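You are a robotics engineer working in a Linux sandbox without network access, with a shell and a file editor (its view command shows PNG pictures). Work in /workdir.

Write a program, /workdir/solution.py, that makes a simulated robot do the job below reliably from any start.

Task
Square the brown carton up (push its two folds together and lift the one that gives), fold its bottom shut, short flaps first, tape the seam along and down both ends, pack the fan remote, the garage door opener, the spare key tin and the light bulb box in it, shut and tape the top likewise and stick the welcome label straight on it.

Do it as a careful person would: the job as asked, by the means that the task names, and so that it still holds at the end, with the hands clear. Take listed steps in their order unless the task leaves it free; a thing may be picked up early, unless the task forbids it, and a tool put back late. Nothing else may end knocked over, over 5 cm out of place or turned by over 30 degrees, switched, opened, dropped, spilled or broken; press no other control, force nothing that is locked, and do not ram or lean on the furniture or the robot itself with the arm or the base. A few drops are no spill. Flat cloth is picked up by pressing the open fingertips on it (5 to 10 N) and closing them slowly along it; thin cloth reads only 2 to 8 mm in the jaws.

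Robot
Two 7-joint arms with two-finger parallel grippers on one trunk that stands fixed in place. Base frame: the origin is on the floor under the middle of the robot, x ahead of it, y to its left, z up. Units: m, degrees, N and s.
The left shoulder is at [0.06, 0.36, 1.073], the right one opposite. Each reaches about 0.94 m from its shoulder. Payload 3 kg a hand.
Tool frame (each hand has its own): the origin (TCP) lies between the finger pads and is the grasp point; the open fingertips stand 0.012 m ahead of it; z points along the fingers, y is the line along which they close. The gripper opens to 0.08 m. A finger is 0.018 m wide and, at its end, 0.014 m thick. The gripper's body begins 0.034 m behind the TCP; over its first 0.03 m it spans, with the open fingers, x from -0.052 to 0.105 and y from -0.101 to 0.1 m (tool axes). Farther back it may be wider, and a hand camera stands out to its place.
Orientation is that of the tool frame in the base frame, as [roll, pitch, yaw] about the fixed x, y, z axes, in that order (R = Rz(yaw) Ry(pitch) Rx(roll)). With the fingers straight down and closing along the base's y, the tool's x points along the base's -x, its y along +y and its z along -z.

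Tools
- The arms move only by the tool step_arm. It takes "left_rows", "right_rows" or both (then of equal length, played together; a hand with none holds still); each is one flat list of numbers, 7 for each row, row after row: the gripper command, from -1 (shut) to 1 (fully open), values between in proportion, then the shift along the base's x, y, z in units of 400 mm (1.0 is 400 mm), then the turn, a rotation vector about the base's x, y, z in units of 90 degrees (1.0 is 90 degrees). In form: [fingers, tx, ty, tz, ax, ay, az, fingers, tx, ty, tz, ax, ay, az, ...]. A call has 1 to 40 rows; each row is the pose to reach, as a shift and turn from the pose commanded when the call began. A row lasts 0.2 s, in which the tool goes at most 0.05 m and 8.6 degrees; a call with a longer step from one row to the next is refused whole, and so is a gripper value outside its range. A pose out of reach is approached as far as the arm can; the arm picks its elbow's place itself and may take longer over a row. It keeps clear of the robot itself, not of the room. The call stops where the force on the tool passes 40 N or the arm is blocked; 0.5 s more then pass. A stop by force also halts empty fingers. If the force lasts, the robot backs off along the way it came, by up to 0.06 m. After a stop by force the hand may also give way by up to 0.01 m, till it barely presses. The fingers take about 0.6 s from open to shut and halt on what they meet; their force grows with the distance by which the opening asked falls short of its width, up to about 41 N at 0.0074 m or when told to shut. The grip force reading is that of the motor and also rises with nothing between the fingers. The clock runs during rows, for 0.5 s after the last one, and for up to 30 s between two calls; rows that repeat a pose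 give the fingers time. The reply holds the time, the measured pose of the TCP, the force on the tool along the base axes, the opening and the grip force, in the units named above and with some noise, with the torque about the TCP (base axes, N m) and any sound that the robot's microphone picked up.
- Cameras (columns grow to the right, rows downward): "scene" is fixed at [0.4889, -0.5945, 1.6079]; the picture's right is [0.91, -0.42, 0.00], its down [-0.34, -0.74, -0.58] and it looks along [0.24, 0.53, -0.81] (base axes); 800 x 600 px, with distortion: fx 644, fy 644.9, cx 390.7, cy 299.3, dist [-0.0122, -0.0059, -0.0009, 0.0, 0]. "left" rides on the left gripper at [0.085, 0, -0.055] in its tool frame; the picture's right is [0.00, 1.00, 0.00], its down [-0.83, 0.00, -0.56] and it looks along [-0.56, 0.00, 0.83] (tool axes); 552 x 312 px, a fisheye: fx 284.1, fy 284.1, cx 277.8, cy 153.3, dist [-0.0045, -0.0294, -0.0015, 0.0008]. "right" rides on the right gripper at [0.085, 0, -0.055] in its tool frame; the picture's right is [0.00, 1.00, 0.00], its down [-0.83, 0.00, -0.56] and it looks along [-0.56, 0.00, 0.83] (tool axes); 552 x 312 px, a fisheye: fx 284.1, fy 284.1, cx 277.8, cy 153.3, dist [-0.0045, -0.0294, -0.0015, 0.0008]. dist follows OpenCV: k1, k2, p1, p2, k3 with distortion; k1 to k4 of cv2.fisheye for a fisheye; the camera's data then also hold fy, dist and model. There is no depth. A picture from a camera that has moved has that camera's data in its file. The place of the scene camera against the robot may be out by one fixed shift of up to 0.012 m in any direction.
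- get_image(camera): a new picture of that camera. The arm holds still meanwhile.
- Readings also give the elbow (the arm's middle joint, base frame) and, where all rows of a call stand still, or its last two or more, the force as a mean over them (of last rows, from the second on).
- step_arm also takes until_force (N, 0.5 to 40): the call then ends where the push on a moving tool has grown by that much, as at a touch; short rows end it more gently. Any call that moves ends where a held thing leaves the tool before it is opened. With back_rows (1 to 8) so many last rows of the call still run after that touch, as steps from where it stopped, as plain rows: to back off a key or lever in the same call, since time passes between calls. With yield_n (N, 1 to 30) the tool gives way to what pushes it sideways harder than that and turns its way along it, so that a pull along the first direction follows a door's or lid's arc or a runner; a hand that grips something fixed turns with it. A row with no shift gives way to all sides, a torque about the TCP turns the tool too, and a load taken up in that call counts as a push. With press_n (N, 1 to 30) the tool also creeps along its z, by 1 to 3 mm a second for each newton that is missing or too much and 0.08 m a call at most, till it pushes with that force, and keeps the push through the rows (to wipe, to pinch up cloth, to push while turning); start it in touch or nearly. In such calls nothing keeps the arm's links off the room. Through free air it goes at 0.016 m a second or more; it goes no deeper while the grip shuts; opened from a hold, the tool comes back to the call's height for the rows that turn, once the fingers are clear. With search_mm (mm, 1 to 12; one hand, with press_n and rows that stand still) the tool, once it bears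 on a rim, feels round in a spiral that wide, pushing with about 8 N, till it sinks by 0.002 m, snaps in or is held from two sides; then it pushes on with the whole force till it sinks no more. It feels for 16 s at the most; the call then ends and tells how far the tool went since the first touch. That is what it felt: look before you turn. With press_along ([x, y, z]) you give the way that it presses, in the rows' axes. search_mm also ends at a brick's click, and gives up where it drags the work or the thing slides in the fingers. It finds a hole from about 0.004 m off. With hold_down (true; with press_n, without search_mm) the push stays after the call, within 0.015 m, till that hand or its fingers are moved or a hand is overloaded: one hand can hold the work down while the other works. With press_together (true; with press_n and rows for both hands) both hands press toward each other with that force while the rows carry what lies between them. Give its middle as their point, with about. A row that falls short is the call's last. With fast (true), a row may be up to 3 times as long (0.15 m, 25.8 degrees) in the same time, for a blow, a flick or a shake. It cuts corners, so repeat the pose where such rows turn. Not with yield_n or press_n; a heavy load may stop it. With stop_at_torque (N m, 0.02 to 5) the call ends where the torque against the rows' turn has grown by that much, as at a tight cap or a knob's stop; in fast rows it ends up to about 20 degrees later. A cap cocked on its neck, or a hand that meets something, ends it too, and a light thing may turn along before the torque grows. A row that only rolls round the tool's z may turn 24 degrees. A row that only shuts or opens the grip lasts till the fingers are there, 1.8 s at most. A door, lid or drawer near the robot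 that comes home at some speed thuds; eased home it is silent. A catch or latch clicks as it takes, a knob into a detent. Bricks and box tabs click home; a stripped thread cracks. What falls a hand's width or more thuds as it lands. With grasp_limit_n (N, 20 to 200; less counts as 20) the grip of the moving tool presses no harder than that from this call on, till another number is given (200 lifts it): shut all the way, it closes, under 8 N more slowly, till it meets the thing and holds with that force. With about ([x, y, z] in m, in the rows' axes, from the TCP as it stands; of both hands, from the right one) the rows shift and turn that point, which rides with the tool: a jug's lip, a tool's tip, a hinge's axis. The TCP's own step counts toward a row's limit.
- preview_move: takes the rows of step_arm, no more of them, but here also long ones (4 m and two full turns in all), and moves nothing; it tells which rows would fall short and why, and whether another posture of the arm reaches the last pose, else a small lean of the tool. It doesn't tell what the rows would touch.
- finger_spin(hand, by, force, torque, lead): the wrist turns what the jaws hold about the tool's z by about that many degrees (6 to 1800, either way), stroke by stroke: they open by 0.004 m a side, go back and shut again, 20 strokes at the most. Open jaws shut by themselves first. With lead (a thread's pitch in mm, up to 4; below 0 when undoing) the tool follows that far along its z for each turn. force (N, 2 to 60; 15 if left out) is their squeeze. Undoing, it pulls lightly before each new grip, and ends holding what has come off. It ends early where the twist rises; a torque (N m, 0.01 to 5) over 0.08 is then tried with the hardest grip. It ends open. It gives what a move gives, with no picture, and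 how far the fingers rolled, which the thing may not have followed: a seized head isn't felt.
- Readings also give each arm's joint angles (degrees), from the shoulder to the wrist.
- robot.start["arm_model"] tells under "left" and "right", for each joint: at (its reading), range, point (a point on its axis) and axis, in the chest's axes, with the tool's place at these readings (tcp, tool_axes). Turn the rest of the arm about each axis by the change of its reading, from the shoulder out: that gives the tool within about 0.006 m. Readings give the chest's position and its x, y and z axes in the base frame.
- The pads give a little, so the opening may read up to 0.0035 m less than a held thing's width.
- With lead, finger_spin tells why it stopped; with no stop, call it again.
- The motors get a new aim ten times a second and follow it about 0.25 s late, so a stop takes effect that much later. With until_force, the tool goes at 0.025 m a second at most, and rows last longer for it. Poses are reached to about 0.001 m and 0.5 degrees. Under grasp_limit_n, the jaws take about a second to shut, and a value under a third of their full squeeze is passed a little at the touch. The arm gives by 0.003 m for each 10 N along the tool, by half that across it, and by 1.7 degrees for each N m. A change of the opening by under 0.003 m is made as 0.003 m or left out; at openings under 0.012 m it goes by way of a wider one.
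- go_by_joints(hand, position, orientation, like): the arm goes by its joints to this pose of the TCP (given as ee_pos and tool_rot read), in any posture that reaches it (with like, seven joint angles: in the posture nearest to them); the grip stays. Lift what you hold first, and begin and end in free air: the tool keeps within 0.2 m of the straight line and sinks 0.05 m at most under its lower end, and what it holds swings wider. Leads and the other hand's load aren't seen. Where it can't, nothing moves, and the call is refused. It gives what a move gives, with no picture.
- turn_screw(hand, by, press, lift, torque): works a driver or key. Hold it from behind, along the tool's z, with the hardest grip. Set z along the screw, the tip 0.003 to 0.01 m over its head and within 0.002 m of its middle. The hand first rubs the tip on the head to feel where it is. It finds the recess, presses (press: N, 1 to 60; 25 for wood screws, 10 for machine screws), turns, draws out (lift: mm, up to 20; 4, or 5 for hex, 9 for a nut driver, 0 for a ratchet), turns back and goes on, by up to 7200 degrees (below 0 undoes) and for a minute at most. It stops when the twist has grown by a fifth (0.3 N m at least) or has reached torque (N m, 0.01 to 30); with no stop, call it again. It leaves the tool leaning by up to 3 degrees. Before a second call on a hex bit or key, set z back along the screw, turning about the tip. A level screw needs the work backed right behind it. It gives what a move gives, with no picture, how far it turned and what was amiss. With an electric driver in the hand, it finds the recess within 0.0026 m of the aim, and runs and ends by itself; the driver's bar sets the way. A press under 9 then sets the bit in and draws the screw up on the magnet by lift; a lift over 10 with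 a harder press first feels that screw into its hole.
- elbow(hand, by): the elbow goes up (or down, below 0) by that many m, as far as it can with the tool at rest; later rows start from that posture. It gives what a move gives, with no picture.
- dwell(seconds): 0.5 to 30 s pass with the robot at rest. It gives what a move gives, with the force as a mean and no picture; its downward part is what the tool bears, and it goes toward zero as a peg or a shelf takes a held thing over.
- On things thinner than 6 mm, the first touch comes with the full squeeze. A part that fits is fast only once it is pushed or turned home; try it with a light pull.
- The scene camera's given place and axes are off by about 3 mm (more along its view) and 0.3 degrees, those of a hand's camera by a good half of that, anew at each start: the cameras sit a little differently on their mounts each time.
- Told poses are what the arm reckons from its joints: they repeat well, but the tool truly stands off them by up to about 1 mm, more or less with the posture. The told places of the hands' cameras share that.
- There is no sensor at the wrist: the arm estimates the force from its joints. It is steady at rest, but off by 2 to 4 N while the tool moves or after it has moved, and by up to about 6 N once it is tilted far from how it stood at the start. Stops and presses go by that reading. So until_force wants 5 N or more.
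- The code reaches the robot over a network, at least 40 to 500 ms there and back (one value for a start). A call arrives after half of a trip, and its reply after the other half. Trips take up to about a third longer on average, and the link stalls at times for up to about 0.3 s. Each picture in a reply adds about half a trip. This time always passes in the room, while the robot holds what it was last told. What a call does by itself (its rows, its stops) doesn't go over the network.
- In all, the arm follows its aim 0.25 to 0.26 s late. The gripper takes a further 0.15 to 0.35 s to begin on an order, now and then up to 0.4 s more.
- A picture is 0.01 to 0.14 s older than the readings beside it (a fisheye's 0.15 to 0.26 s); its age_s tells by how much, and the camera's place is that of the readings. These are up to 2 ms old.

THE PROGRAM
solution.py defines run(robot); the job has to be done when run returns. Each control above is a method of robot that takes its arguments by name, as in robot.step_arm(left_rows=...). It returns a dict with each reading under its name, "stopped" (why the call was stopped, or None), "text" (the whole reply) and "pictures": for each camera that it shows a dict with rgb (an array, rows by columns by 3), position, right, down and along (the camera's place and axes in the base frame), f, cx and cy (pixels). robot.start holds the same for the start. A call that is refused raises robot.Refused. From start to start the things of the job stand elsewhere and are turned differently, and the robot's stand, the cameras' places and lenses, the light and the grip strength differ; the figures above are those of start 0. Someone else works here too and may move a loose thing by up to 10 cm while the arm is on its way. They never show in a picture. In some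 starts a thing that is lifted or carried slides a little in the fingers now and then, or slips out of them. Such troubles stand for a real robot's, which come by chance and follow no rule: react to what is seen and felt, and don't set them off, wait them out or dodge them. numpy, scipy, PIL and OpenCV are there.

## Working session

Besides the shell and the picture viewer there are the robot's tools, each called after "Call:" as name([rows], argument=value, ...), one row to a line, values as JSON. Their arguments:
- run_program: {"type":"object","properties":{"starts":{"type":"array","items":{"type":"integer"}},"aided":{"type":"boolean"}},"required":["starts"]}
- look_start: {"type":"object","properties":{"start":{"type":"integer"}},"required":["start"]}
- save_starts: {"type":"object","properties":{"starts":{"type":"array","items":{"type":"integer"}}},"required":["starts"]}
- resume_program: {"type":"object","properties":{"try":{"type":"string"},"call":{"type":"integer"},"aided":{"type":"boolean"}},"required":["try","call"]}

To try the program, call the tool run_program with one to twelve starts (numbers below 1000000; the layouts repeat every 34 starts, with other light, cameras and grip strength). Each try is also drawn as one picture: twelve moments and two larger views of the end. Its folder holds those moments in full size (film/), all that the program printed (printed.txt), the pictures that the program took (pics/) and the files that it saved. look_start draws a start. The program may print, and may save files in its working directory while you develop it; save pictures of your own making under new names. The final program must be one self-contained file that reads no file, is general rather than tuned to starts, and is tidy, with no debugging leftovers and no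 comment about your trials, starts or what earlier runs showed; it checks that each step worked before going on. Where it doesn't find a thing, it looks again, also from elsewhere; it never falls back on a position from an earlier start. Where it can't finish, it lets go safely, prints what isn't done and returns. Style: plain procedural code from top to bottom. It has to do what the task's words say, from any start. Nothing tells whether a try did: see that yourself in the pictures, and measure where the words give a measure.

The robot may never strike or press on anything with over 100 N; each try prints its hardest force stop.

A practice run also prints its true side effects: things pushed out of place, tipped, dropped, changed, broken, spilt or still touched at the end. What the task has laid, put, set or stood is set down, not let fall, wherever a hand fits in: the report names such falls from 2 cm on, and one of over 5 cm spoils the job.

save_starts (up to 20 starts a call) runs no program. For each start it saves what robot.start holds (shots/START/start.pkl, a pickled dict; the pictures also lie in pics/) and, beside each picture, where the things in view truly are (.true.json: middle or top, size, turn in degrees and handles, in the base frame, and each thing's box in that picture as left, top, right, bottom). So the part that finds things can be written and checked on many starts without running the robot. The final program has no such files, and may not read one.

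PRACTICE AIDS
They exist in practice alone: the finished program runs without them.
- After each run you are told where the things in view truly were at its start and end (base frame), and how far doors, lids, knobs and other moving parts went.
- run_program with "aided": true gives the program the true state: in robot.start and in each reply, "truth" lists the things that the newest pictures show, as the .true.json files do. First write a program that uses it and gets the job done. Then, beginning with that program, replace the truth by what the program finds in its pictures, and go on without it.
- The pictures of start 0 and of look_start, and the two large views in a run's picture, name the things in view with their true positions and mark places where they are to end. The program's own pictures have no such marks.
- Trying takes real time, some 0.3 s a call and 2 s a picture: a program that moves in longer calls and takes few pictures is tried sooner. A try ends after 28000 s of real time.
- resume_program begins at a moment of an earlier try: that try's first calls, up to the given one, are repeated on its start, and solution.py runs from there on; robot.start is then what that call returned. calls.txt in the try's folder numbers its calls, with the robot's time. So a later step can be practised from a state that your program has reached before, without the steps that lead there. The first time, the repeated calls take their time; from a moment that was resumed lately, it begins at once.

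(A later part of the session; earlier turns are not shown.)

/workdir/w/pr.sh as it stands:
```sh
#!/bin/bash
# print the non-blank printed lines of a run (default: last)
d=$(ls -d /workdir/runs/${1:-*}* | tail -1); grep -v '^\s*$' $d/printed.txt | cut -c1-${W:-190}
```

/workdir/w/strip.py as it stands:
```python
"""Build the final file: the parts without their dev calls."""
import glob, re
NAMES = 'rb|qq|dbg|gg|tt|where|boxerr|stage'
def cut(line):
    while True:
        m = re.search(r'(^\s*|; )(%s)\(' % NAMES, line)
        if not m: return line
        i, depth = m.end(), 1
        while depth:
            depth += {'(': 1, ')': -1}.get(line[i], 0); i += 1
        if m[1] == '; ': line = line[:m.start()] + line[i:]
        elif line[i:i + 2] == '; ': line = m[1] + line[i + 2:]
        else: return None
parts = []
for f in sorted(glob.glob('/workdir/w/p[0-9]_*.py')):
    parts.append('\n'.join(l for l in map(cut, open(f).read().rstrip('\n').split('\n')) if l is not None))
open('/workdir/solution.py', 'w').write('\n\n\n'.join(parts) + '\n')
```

Call:
run_program(starts=[223,227,221], aided=true)

```text
start 223: the program ran to its end; ended at 1688 s after 676 calls; force stops 0; side effects: none; picture: runs/120_start223/film.png
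truly, at the start (base frame, m): brown carton middle [0.634, -0.133, 0.742], turned -83.0 degrees; fan remote middle [0.723, 0.176, 0.75], turned -26.0 degrees; brown carton inside top [0.59, -0.139, 0.823], turned -83.0 degrees; garage door opener middle [0.478, 0.138, 0.75], turned 42.0 degrees; spare key tin middle [0.593, 0.082, 0.752], turned 43.0 degrees; light bulb box middle [0.679, 0.067, 0.759], turned -82.0 degrees; welcome label middle [0.821, 0.051, 0.815], turned -100.0 degrees; brown carton front bottom flap middle [0.543, -0.145, 0.742], turned to 0.0 degrees (shut 90.0, open 0.0); brown carton left bottom flap middle [0.543, -0.115, 0.748], turned to 0.0 degrees (shut 90.0, open 0.0); globe bulb middle [0.53, 0.438, 0.772], turned -90.0 degrees; brown carton back bottom flap middle [0.564, -0.304, 0.751], turned to 0.0 degrees (shut 90.0, open 0.0); brown carton right bottom flap middle [0.571, -0.333, 0.745], turned to -0.0 degrees (shut 90.0, open 0.0); brown carton left wall middle [0.63, -0.103, 0.748], turned to 2.0 degrees (shut 90.0, open 0.0); brown carton back wall middle [0.654, -0.292, 0.751], turned to 178.0 degrees (shut 90.0, open 0.0); finial nut middle [0.53, 0.482, 0.774], turned -90.0 degrees; brown carton right wall middle [0.658, -0.322, 0.745], turned to 2.0 degrees (shut 90.0, open 0.0)
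truly, at the end (base frame, m): brown carton middle [0.628, -0.316, 0.871], turned 9.0 degrees; fan remote middle [0.723, 0.176, 0.75], turned -26.0 degrees; brown carton inside top [0.615, -0.236, 0.916], turned 9.0 degrees; garage door opener middle [0.478, 0.138, 0.75], turned 42.0 degrees; spare key tin middle [0.593, 0.082, 0.752], turned 43.0 degrees; light bulb box middle [0.679, 0.067, 0.759], turned -82.0 degrees; welcome label middle [0.821, 0.051, 0.815], turned -100.0 degrees; brown carton back bottom flap middle [0.61, -0.195, 0.922], turned to 90.4 degrees (shut 90.0, open 0.0); brown carton left bottom flap middle [0.545, -0.246, 0.917], turned to 91.4 degrees (shut 90.0, open 0.0); brown carton front bottom flap middle [0.622, -0.276, 0.922], turned to 90.3 degrees (shut 90.0, open 0.0); brown carton right bottom flap middle [0.686, -0.224, 0.917], turned to 91.7 degrees (shut 90.0, open 0.0); brown carton back wall middle [0.604, -0.154, 0.871], turned to 90.4 degrees (shut 90.0, open 0.0); brown carton left wall middle [0.505, -0.252, 0.871], turned to 89.6 degrees (shut 90.0, open 0.0); brown carton right wall middle [0.726, -0.218, 0.871], turned to 89.6 degrees (shut 90.0, open 0.0); brown carton back top flap middle [0.604, -0.155, 0.78], turned to 0.4 degrees (shut 90.0, open 0.0); brown carton left top flap middle [0.505, -0.252, 0.784], turned to 0.0 degrees (shut 90.0, open 0.0)
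truly, parts that move: brown carton front bottom flap turns from 90 (shut) to 0 (open) degrees: 0 at the start, -0.1 to 90.7 on the way, 90.3 at the end; brown carton left bottom flap turns from 90 (shut) to 0 (open) degrees: 0 at the start, 0 to 150.5 on the way, 91.4 at the end; brown carton back bottom flap turns from 90 (shut) to 0 (open) degrees: 0 at the start, 0 to 90.6 on the way, 90.4 at the end; brown carton right bottom flap turns from 90 (shut) to 0 (open) degrees: -0 at the start, -0 to 151.2 on the way, 91.7 at the end; brown carton left wall turns from 90 (shut) to 0 (open) degrees: 2 at the start, 2 to 134.7 on the way, 89.6 at the end; brown carton back wall turns from 90 (shut) to 0 (open) degrees: 178 at the start, 45.3 to 178 on the way, 90.4 at the end; brown carton right wall turns from 90 (shut) to 0 (open) degrees: 2 at the start, 2 to 134.7 on the way, 89.6 at the end; brown carton left top flap turns from 90 (shut) to 0 (open) degrees: 0 at the start, 0 to 0 on the way, 0 at the end
 11, 33, -50]
Stopped: the carton's flaps can't be shut and taped. Not done: shutting and taping the bottom, packing the spare key tin, packing the garage door opener, packing the fan remote, packing the light bulb box, shutting and taping the top, sticking the label on, putting the tape gun back.

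start 227: the program ran to its end; ended at 1465 s after 574 calls; force stops 0; side effects: none; picture: runs/120_start227/film.png
truly, at the start (base frame, m): brown carton middle [0.665, -0.21, 0.742], turned -90.0 degrees; fan remote middle [0.58, -0.03, 0.75], turned -2.0 degrees; brown carton inside top [0.62, -0.21, 0.823], turned -90.0 degrees; garage door opener middle [0.53, 0.045, 0.75], turned -140.0 degrees; spare key tin middle [0.712, 0.092, 0.752], turned 175.0 degrees; light bulb box middle [0.855, -0.076, 0.759], turned -22.0 degrees; welcome label middle [0.805, 0.03, 0.815], turned -90.0 degrees; brown carton back bottom flap middle [0.574, -0.37, 0.751], turned to 0.0 degrees (shut 90.0, open 0.0); brown carton front bottom flap middle [0.574, -0.21, 0.742], turned to 0.0 degrees (shut 90.0, open 0.0); brown carton left bottom flap middle [0.578, -0.18, 0.748], turned to 0.0 degrees (shut 90.0, open 0.0); brown carton back wall middle [0.665, -0.37, 0.751], turned to 178.0 degrees (shut 90.0, open 0.0); brown carton left wall middle [0.665, -0.18, 0.748], turned to 2.0 degrees (shut 90.0, open 0.0); label feeder middle [0.831, 0.03, 0.777], turned -90.0 degrees; brown carton back top flap middle [0.756, -0.37, 0.751], turned to 0.0 degrees (shut 90.0, open 0.0); brown carton front top flap middle [0.756, -0.21, 0.742], turned to 0.0 degrees (shut 90.0, open 0.0); brown carton left top flap middle [0.753, -0.18, 0.748], turned to 0.0 degrees (shut 90.0, open 0.0)
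truly, at the end (base frame, m): brown carton middle [0.602, -0.157, 0.792], turned 9.0 degrees; welcome label middle [0.61, -0.2, 0.845], turned -81.0 degrees; red tape gun middle [0.689, -0.57, 0.769], turned 10.0 degrees; brown carton back wall middle [0.626, -0.319, 0.792], turned to 89.4 degrees (shut 90.0, open 0.0); brown carton back top flap middle [0.619, -0.279, 0.843], turned to 90.2 degrees (shut 90.0, open 0.0); brown carton left top flap middle [0.544, -0.25, 0.839], turned to 90.4 degrees (shut 90.0, open 0.0); brown carton right top flap middle [0.684, -0.226, 0.839], turned to 90.6 degrees (shut 90.0, open 0.0); brown carton left wall middle [0.503, -0.255, 0.792], turned to 90.6 degrees (shut 90.0, open 0.0); brown carton front top flap middle [0.608, -0.197, 0.843], turned to 90.3 degrees (shut 90.0, open 0.0); brown carton right wall middle [0.724, -0.22, 0.792], turned to 90.6 degrees (shut 90.0, open 0.0)
truly, parts that move: brown carton back bottom flap turns from 90 (shut) to 0 (open) degrees: 0 at the start, 0 to 90.4 on the way, 90 at the end; brown carton front bottom flap turns from 90 (shut) to 0 (open) degrees: 0 at the start, -0.2 to 90.4 on the way, 90 at the end; brown carton left bottom flap turns from 90 (shut) to 0 (open) degrees: 0 at the start, 0 to 151.2 on the way, 89.7 at the end; brown carton back wall turns from 90 (shut) to 0 (open) degrees: 178 at the start, 45 to 178 on the way, 89.4 at the end; brown carton left wall turns from 90 (shut) to 0 (open) degrees: 2 at the start, 2 to 135 on the way, 90.6 at the end; brown carton back top flap turns from 90 (shut) to 0 (open) degrees: 0 at the start, -17.2 to 90.4 on the way, 90.2 at the end; brown carton front top flap turns from 90 (shut) to 0 (open) degrees: 0 at the start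, -17.9 to 90.4 on the way, 90.3 at the end; brown carton left top flap turns from 90 (shut) to 0 (open) degrees: 0 at the start, 0 to 150.7 on the way, 90.4 at the end
: [0.61, -0.2, 0.845], 'size': [0.076, 0.114, 0.0], 'yaw': -81.0, 'tilt': 0, 'foot_top_z': [0.844, 0.845]}
===== 10 putting the tape gun back t1456 call 571
  pic 112 right
   locate tape gun sure 0.91 [ 0.6898 -0.5683] 10.5 err [0.8 1.7] 0.5 z0.769 tilt 0
The carton is packed, taped and labelled.

start 221: the program ran to its end; ended at 1304 s after 580 calls; force stops 0; side effects: none; picture: runs/120_start221/film.png
truly, at the start (base frame, m): brown carton middle [0.745, -0.287, 0.742], turned -78.0 degrees; fan remote middle [0.607, -0.073, 0.75], turned 156.0 degrees; brown carton inside top [0.701, -0.297, 0.823], turned -78.0 degrees; garage door opener middle [0.633, 0.022, 0.75], turned -81.0 degrees; spare key tin middle [0.723, -0.08, 0.752], turned -10.0 degrees; light bulb box middle [0.738, 0.046, 0.759], turned -87.0 degrees; welcome label middle [0.885, -0.076, 0.815], turned -79.0 degrees; brown carton left bottom flap middle [0.653, -0.276, 0.748], turned to 0.0 degrees (shut 90.0, open 0.0); brown carton front bottom flap middle [0.655, -0.307, 0.742], turned to 0.0 degrees (shut 90.0, open 0.0); brown carton left wall middle [0.738, -0.258, 0.748], turned to 2.0 degrees (shut 90.0, open 0.0); brown carton back bottom flap middle [0.689, -0.463, 0.751], turned to 0.0 degrees (shut 90.0, open 0.0); brown carton right bottom flap middle [0.699, -0.492, 0.745], turned to -0.0 degrees (shut 90.0, open 0.0)
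truly, at the end (base frame, m): brown carton middle [0.603, -0.16, 0.792], turned 9.0 degrees; welcome label middle [0.613, -0.203, 0.845], turned -81.0 degrees; red tape gun middle [0.784, -0.637, 0.769], turned 23.0 degrees; brown carton back wall middle [0.628, -0.321, 0.792], turned to 90.0 degrees (shut 90.0, open 0.0); brown carton back top flap middle [0.622, -0.281, 0.843], turned to 90.3 degrees (shut 90.0, open 0.0); globe bulb middle [0.63, 0.338, 0.772], turned -90.0 degrees; brown carton right top flap middle [0.686, -0.229, 0.839], turned to 90.0 degrees (shut 90.0, open 0.0); brown carton left top flap middle [0.545, -0.252, 0.839], turned to 90.0 degrees (shut 90.0, open 0.0); brown carton back bottom flap middle [0.622, -0.281, 0.742], turned to 90.0 degrees (shut 90.0, open 0.0); brown carton front top flap middle [0.609, -0.2, 0.843], turned to 90.3 degrees (shut 90.0, open 0.0); brown carton right wall middle [0.726, -0.223, 0.792], turned to 90.0 degrees (shut 90.0, open 0.0); brown carton left wall middle [0.505, -0.258, 0.792], turned to 90.0 degrees (shut 90.0, open 0.0)
truly, parts that move: brown carton left bottom flap turns from 90 (shut) to 0 (open) degrees: 0 at the start, 0 to 149.5 on the way, 89.7 at the end; brown carton front bottom flap turns from 90 (shut) to 0 (open) degrees: 0 at the start, 0 to 90.4 on the way, 90 at the end; brown carton left wall turns from 90 (shut) to 0 (open) degrees: 2 at the start, 2 to 135 on the way, 90 at the end; brown carton back bottom flap turns from 90 (shut) to 0 (open) degrees: 0 at the start, 0 to 90.4 on the way, 90 at the end; brown carton right bottom flap turns from 90 (shut) to 0 (open) degrees: -0 at the start, -0 to 150.5 on the way, 89.8 at the end; brown carton back wall turns from 90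 (shut) to 0 (open) degrees: 178 at the start, 45 to 178 on the way, 90 at the end; brown carton left top flap turns from 90 (shut) to 0 (open) degrees: 0 at the start, 0 to 149.5 on the way, 90 at the end; brown carton front top flap turns from 90 (shut) to 0 (open) degrees: 0 at the start, -17 to 90.3 on the way, 90.3 at the end
0.613, -0.203, 0.845], 'size': [0.076, 0.114, 0.0], 'yaw': -81.0, 'tilt': 0, 'foot_top_z': [0.844, 0.845]}
===== 10 putting the tape gun back t1297 call 577
  pic 116 right
   locate tape gun sure 0.98 [ 0.7858 -0.6352] 23.4 err [1.8 1.8] 0.4 z0.769 tilt 0
The carton is packed, taped and labelled.
```

```bash
cd /workdir/w; ./pr.sh 120_start223 | grep -E "=====|feel|snap|TAPE|GUN taken|Letting" | cut -c1-165 | head -70
```

```text
===== 0 finding the things t0 call 0
===== 1 putting the tape gun aside t54 call 27
   GUN taken centre [-1.  -0.5 14. ] handle [ -6.  -0. -15.] ff 20.7 M [-0.08, 0.41, 0.22]  bbf=0 btf=0 bw=178 rbf=-0 rtf=-0 rw=2
===== 2 squaring the carton up t79 call 41
===== 3 shutting and taping the bottom t162 call 75
   GUN taken centre [-2.  -0.5 13. ] handle [ -8.   0. -16.] ff 20.8 M [-0.05, 0.0, 0.01]  bbf=90.3 bw=90.5 fbf=90.3 lbf=90.4 ltf=0 lw=89.5 rbf=90.4 rw=89.5
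feel -0.0035 t349 |l [0.553, -0.251, 0.939] F[-0.9, -1.5, 20.8] w0.0279 |r [0.764, -0.215, 1.06] F[3.9, 2.4, -4.9] w0.022
   HEARD t360 heard: snap, rip
feel 0.0040 t360 |l [0.553, -0.251, 0.939] F[-0.3, -2.2, 20.2] w0.0279 |r [0.735, -0.219, 1.122] F[0.2, 3.1, 4.0] w0.022
feel -0.0069 t392 |l [0.574, -0.176, 0.939] F[-4.6, -3.2, 24.2] w0.0396 |r [0.33, -0.285, 0.997] F[-5.3, 0.9, -3.8] w0.0229
   HEARD t401 heard: snap
   GUN taken centre [-1.   0.5 13. ] handle [ -7.   0. -16.] ff 20.8 M [-0.13, 0.31, -0.03]  bbf=90.5 bw=90.5 fbf=90.5 ftf=2.4 lbf=93.1 ltf=0 lw=89.5 rbf=94 rw=89.5
feel -0.0027 t473 |l [0.553, -0.247, 0.938] F[-0.7, -0.6, 20.6] w0.0279 |r [0.765, -0.215, 1.059] F[3.7, 2.6, -5.2] w0.022
   HEARD t484 heard: snap, rip
feel 0.0028 t484 |l [0.553, -0.247, 0.938] F[0.1, -1.4, 20.2] w0.0279 |r [0.735, -0.219, 1.121] F[1.1, 3.8, 4.2] w0.022
feel -0.0074 t515 |l [0.574, -0.172, 0.939] F[-3.2, -3.3, 24.9] w0.0396 |r [0.332, -0.28, 0.995] F[-3.2, 2.6, -5.3] w0.0229
   HEARD t526 heard: snap
   GUN taken centre [-1.  -0.5 13. ] handle [ -6.  -0. -16.] ff 21.4 M [0.06, 0.2, -0.12]  bbf=90.4 bw=90.5 fbf=90.4 ftf=1.8 lbf=92.1 ltf=0 lw=89.5 rbf=92.6 rw=89.5
feel -0.0029 t600 |l [0.553, -0.248, 0.939] F[-1.2, -0.8, 20.1] w0.0284 |r [0.766, -0.216, 1.059] F[3.0, 3.3, -4.3] w0.022
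   HEARD t611 heard: snap, rip
feel 0.0025 t611 |l [0.553, -0.248, 0.939] F[-0.9, -1.2, 19.9] w0.0284 |r [0.736, -0.219, 1.121] F[-0.2, 3.6, 3.6] w0.022
feel -0.0075 t643 |l [0.575, -0.173, 0.939] F[-1.6, -0.7, 25.5] w0.04 |r [0.332, -0.28, 0.995] F[-5.4, 1.4, -4.5] w0.0227
   HEARD t652 heard: snap
   GUN taken centre [ 0.   0.5 13. ] handle [ -6.   1. -16.] ff 20.7 M [-0.09, 0.2, 0.07]  bbf=90.4 bw=90.5 fbf=90.4 ftf=2 lbf=91.6 ltf=0 lw=89.5 rbf=92.1 rw=89.5
feel -0.0036 t725 |l [0.554, -0.247, 0.938] F[-1.5, -1.7, 20.4] w0.0277 |r [0.763, -0.215, 1.06] F[2.6, 4.7, -4.2] w0.0222
   HEARD t736 heard: snap, rip
feel 0.0019 t736 |l [0.554, -0.247, 0.938] F[-1.1, -2.0, 20.3] w0.0277 |r [0.736, -0.219, 1.12] F[-0.5, 2.0, 2.7] w0.022
feel -0.0064 t769 |l [0.574, -0.173, 0.939] F[-3.6, -2.7, 24.3] w0.0396 |r [0.331, -0.281, 0.996] F[-5.8, 2.6, -2.6] w0.0224
   HEARD t778 heard: snap
   GUN taken centre [ 1.   0.5 15. ] handle [ -5.   0. -15.] ff 21.1 M [-0.06, 0.2, -0.26]  bbf=90.4 bw=90.5 fbf=90.4 ftf=1.3 lbf=91.6 ltf=0 lw=89.5 rbf=92 rw=89.5
feel -0.0020 t852 |l [0.555, -0.246, 0.939] F[1.0, -1.2, 20.5] w0.0277 |r [0.767, -0.215, 1.059] F[4.1, 4.0, -6.4] w0.022
   HEARD t863 heard: snap, rip
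feel 0.0022 t863 |l [0.555, -0.247, 0.939] F[1.4, -1.5, 20.5] w0.0277 |r [0.738, -0.218, 1.121] F[-0.4, 2.1, 4.1] w0.022
feel -0.0068 t894 |l [0.575, -0.172, 0.939] F[-3.5, -3.1, 25.0] w0.0396 |r [0.334, -0.28, 0.996] F[-4.0, 2.7, -3.9] w0.0229
   HEARD t905 heard: snap
   GUN taken centre [ 0.   0.5 15. ] handle [ -6.   0. -15.] ff 21.2 M [-0.12, 0.29, -0.11]  bbf=90.4 bw=90.5 fbf=90.4 ftf=2 lbf=91.3 ltf=0 lw=89.5 rbf=91.5 rw=89.5
feel -0.0034 t980 |l [0.554, -0.247, 0.939] F[0.8, -1.4, 19.9] w0.0282 |r [0.765, -0.215, 1.06] F[4.7, 3.2, -4.8] w0.022
   HEARD t990 heard: snap, rip
feel 0.0030 t990 |l [0.554, -0.247, 0.939] F[1.3, -1.7, 19.5] w0.0282 |r [0.736, -0.218, 1.121] F[0.1, 3.0, 3.6] w0.022
feel -0.0085 t1022 |l [0.576, -0.171, 0.939] F[-2.8, -2.3, 24.1] w0.0396 |r [0.334, -0.28, 0.996] F[-4.9, 2.7, -3.1] w0.0231
   HEARD t1031 heard: snap
   GUN taken centre [-3.   0.5 10. ] handle [ -7.  -0. -17.] ff 21.7 M [0.09, 0.23, 0.09]  bbf=90.4 btf=0.3 bw=90.5 fbf=90.4 lbf=91.1 ltf=0 lw=89.5 rbf=91.2 rw=89.5
feel -0.0015 t1104 |l [0.555, -0.246, 0.939] F[1.0, -0.1, 20.7] w0.0277 |r [0.769, -0.213, 1.06] F[1.8, 2.5, -5.0] w0.022
   HEARD t1120 heard: snap, rip
feel 0.0054 t1120 |l [0.555, -0.246, 0.939] F[1.7, -0.9, 20.0] w0.0277 |r [0.739, -0.218, 1.124] F[-1.1, 2.8, 3.7] w0.022
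feel -0.0085 t1152 |l [0.575, -0.172, 0.939] F[-2.5, -1.4, 24.7] w0.0394 |r [0.334, -0.281, 0.996] F[-5.4, 2.7, -5.0] w0.0233
   HEARD t1162 heard: snap
   GUN taken centre [ 0.   0.5 13. ] handle [ -6.  -0. -16.] ff 20.7 M [-0.23, 0.38, -0.08]  bbf=90.4 bw=90.4 fbf=90.4 ftf=1.7 lbf=91.2 ltf=0 lw=89.6 rbf=91.4 rw=89.
feel -0.0011 t1234 |l [0.555, -0.247, 0.939] F[1.5, -1.0, 20.8] w0.0275 |r [0.77, -0.213, 1.06] F[0.9, 3.4, -6.0] w0.022
   HEARD t1245 heard: snap, rip
feel 0.0021 t1245 |l [0.555, -0.247, 0.939] F[2.0, -1.7, 20.3] w0.0275 |r [0.739, -0.217, 1.12] F[0.6, 2.7, 3.1] w0.022
feel -0.0068 t1277 |l [0.575, -0.173, 0.939] F[-4.0, -1.7, 24.4] w0.0396 |r [0.336, -0.28, 0.995] F[-3.7, 2.2, -4.1] w0.0229
   HEARD t1286 heard: snap
   GUN taken centre [-1.   0.5 14. ] handle [ -5.   1. -16.] ff 20.8 M [-0.16, 0.3, 0.02]  bbf=90.4 bw=90.4 fbf=90.4 ftf=1.4 lbf=91.5 ltf=0 lw=89.6 rbf=91.7 rw=89.6
feel -0.0017 t1360 |l [0.555, -0.246, 0.939] F[-0.6, -1.3, 19.3] w0.0284 |r [0.768, -0.211, 1.059] F[3.7, 3.9, -5.0] w0.022
   HEARD t1371 heard: snap, rip
feel 0.0022 t1371 |l [0.555, -0.246, 0.939] F[0.1, -1.9, 19.0] w0.0284 |r [0.738, -0.217, 1.12] F[-0.2, 3.9, 4.2] w0.022
feel -0.0085 t1403 |l [0.575, -0.172, 0.939] F[-4.0, -1.3, 24.3] w0.04 |r [0.337, -0.28, 0.995] F[-4.8, 1.3, -5.2] w0.0231
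   HEARD t1412 heard: snap
   GUN taken centre [-1.  -0.5 13. ] handle [ -7.   0. -16.] ff 20.8 M [-0.17, 0.48, -0.08]  bbf=90.4 bw=90.4 fbf=90.4 ftf=1.8 lbf=91.5 ltf=0 lw=89.6 rbf=91.7 rw=89.
feel -0.0037 t1484 |l [0.554, -0.247, 0.939] F[-0.6, -2.8, 20.1] w0.0284 |r [0.766, -0.212, 1.06] F[3.6, 4.5, -4.8] w0.022
   HEARD t1495 heard: snap, rip
feel 0.0030 t1495 |l [0.554, -0.247, 0.939] F[0.1, -3.4, 19.7] w0.0284 |r [0.737, -0.216, 1.122] F[-1.3, 1.8, 4.5] w0.022
feel -0.0076 t1527 |l [0.575, -0.172, 0.939] F[-3.8, -2.4, 24.7] w0.04 |r [0.333, -0.281, 0.996] F[-4.8, 2.2, -5.4] w0.0227
   HEARD t1536 heard: snap
   GUN taken centre [-2.  -0.5 14. ] handle [ -6.   0. -16.] ff 21.6 M [-0.04, 0.32, -0.01]  bbf=90.4 bw=90.4 fbf=90.4 ftf=2 lbf=91.4 ltf=0 lw=89.6 rbf=91.7 rw=89.6
feel -0.0021 t1610 |l [0.556, -0.245, 0.939] F[2.8, -1.8, 20.4] w0.0286 |r [0.768, -0.212, 1.059] F[3.0, 3.8, -5.5] w0.022
   HEARD t1621 heard: snap, rip
feel 0.0028 t1621 |l [0.556, -0.245, 0.939] F[3.3, -2.1, 20.1] w0.0284 |r [0.738, -0.216, 1.121] F[1.2, 4.0, 3.9] w0.022
feel -0.0083 t1653 |l [0.576, -0.172, 0.939] F[-2.8, -1.9, 24.9] w0.0403 |r [0.336, -0.279, 0.997] F[-4.2, 2.5, -3.3] w0.0233
```

```bash
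cd /workdir; ls; ls w | head -100; cat w/mk.sh; wc -l w/final_119.txt solution.py
```

```text
pics
runs
shots
solution.py
start0
w
b.png
b1.py
chk.py
cr.py
dev.py
dw.py
e1.py
e2.py
e3.py
e_drop.py
e_flip.py
e_full.py
e_long.py
e_prep.py
e_short.py
e_short2.py
ed.py
fallen_set.pkl
final_093.txt
final_119.txt
g1.py
g2.py
geo.py
gs.sh
gs2.sh
k1.py
k2.py
k3.py
k4.py
k5.py
k6.py
k7.py
k8.py
k9.py
kin.py
lib0.py
lib1.py
lib2.py
m0.png
m1.png
m2.png
mk.sh
mont.py
off.py
old_dw.txt
old_p1e.txt
old_p2d.txt
old_p2e.txt
old_p3.txt
old_p3b.txt
old_p3c.txt
old_p3d.txt
old_p3e.txt
old_p4.txt
old_p4b.txt
old_p4d.txt
old_p4e.txt
old_p5.txt
old_p6b.txt
old_p6e.txt
p1_base.py
p2_vision.py
p3_carton.py
p4_pack.py
p5_label.py
p6_run.py
pr.sh
pv.py
s1.py
s10.py
s11.py
s12.py
s13.py
s14.py
s15.py
s16.py
s17.py
s18.py
s19.py
s2.py
s20.py
s3.py
s30.py
s31.py
s32.pkl
s32.py
s33.py
s34.py
s35.py
s4.py
s5.py
s6.py
s7.py
s8.py
s9.py
strip.py
sum.sh
t.png
v.sh
x.py
#!/bin/bash
cd /workdir/w; parts=$(ls p[0-9]_*.py)
if [ "$1" = final ]; then python strip.py; else (cat $parts dw.py ${1:-e1.py}; echo "run = guarded(run)") > ../solution.py; fi
python -m pyflakes ../solution.py 2>/dev/null | grep -v redefinition | head; python -c "import ast;ast.parse(open('/workdir/solution.py').read())"
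  1780 w/final_119.txt
  1903 solution.py
  3683 total
```

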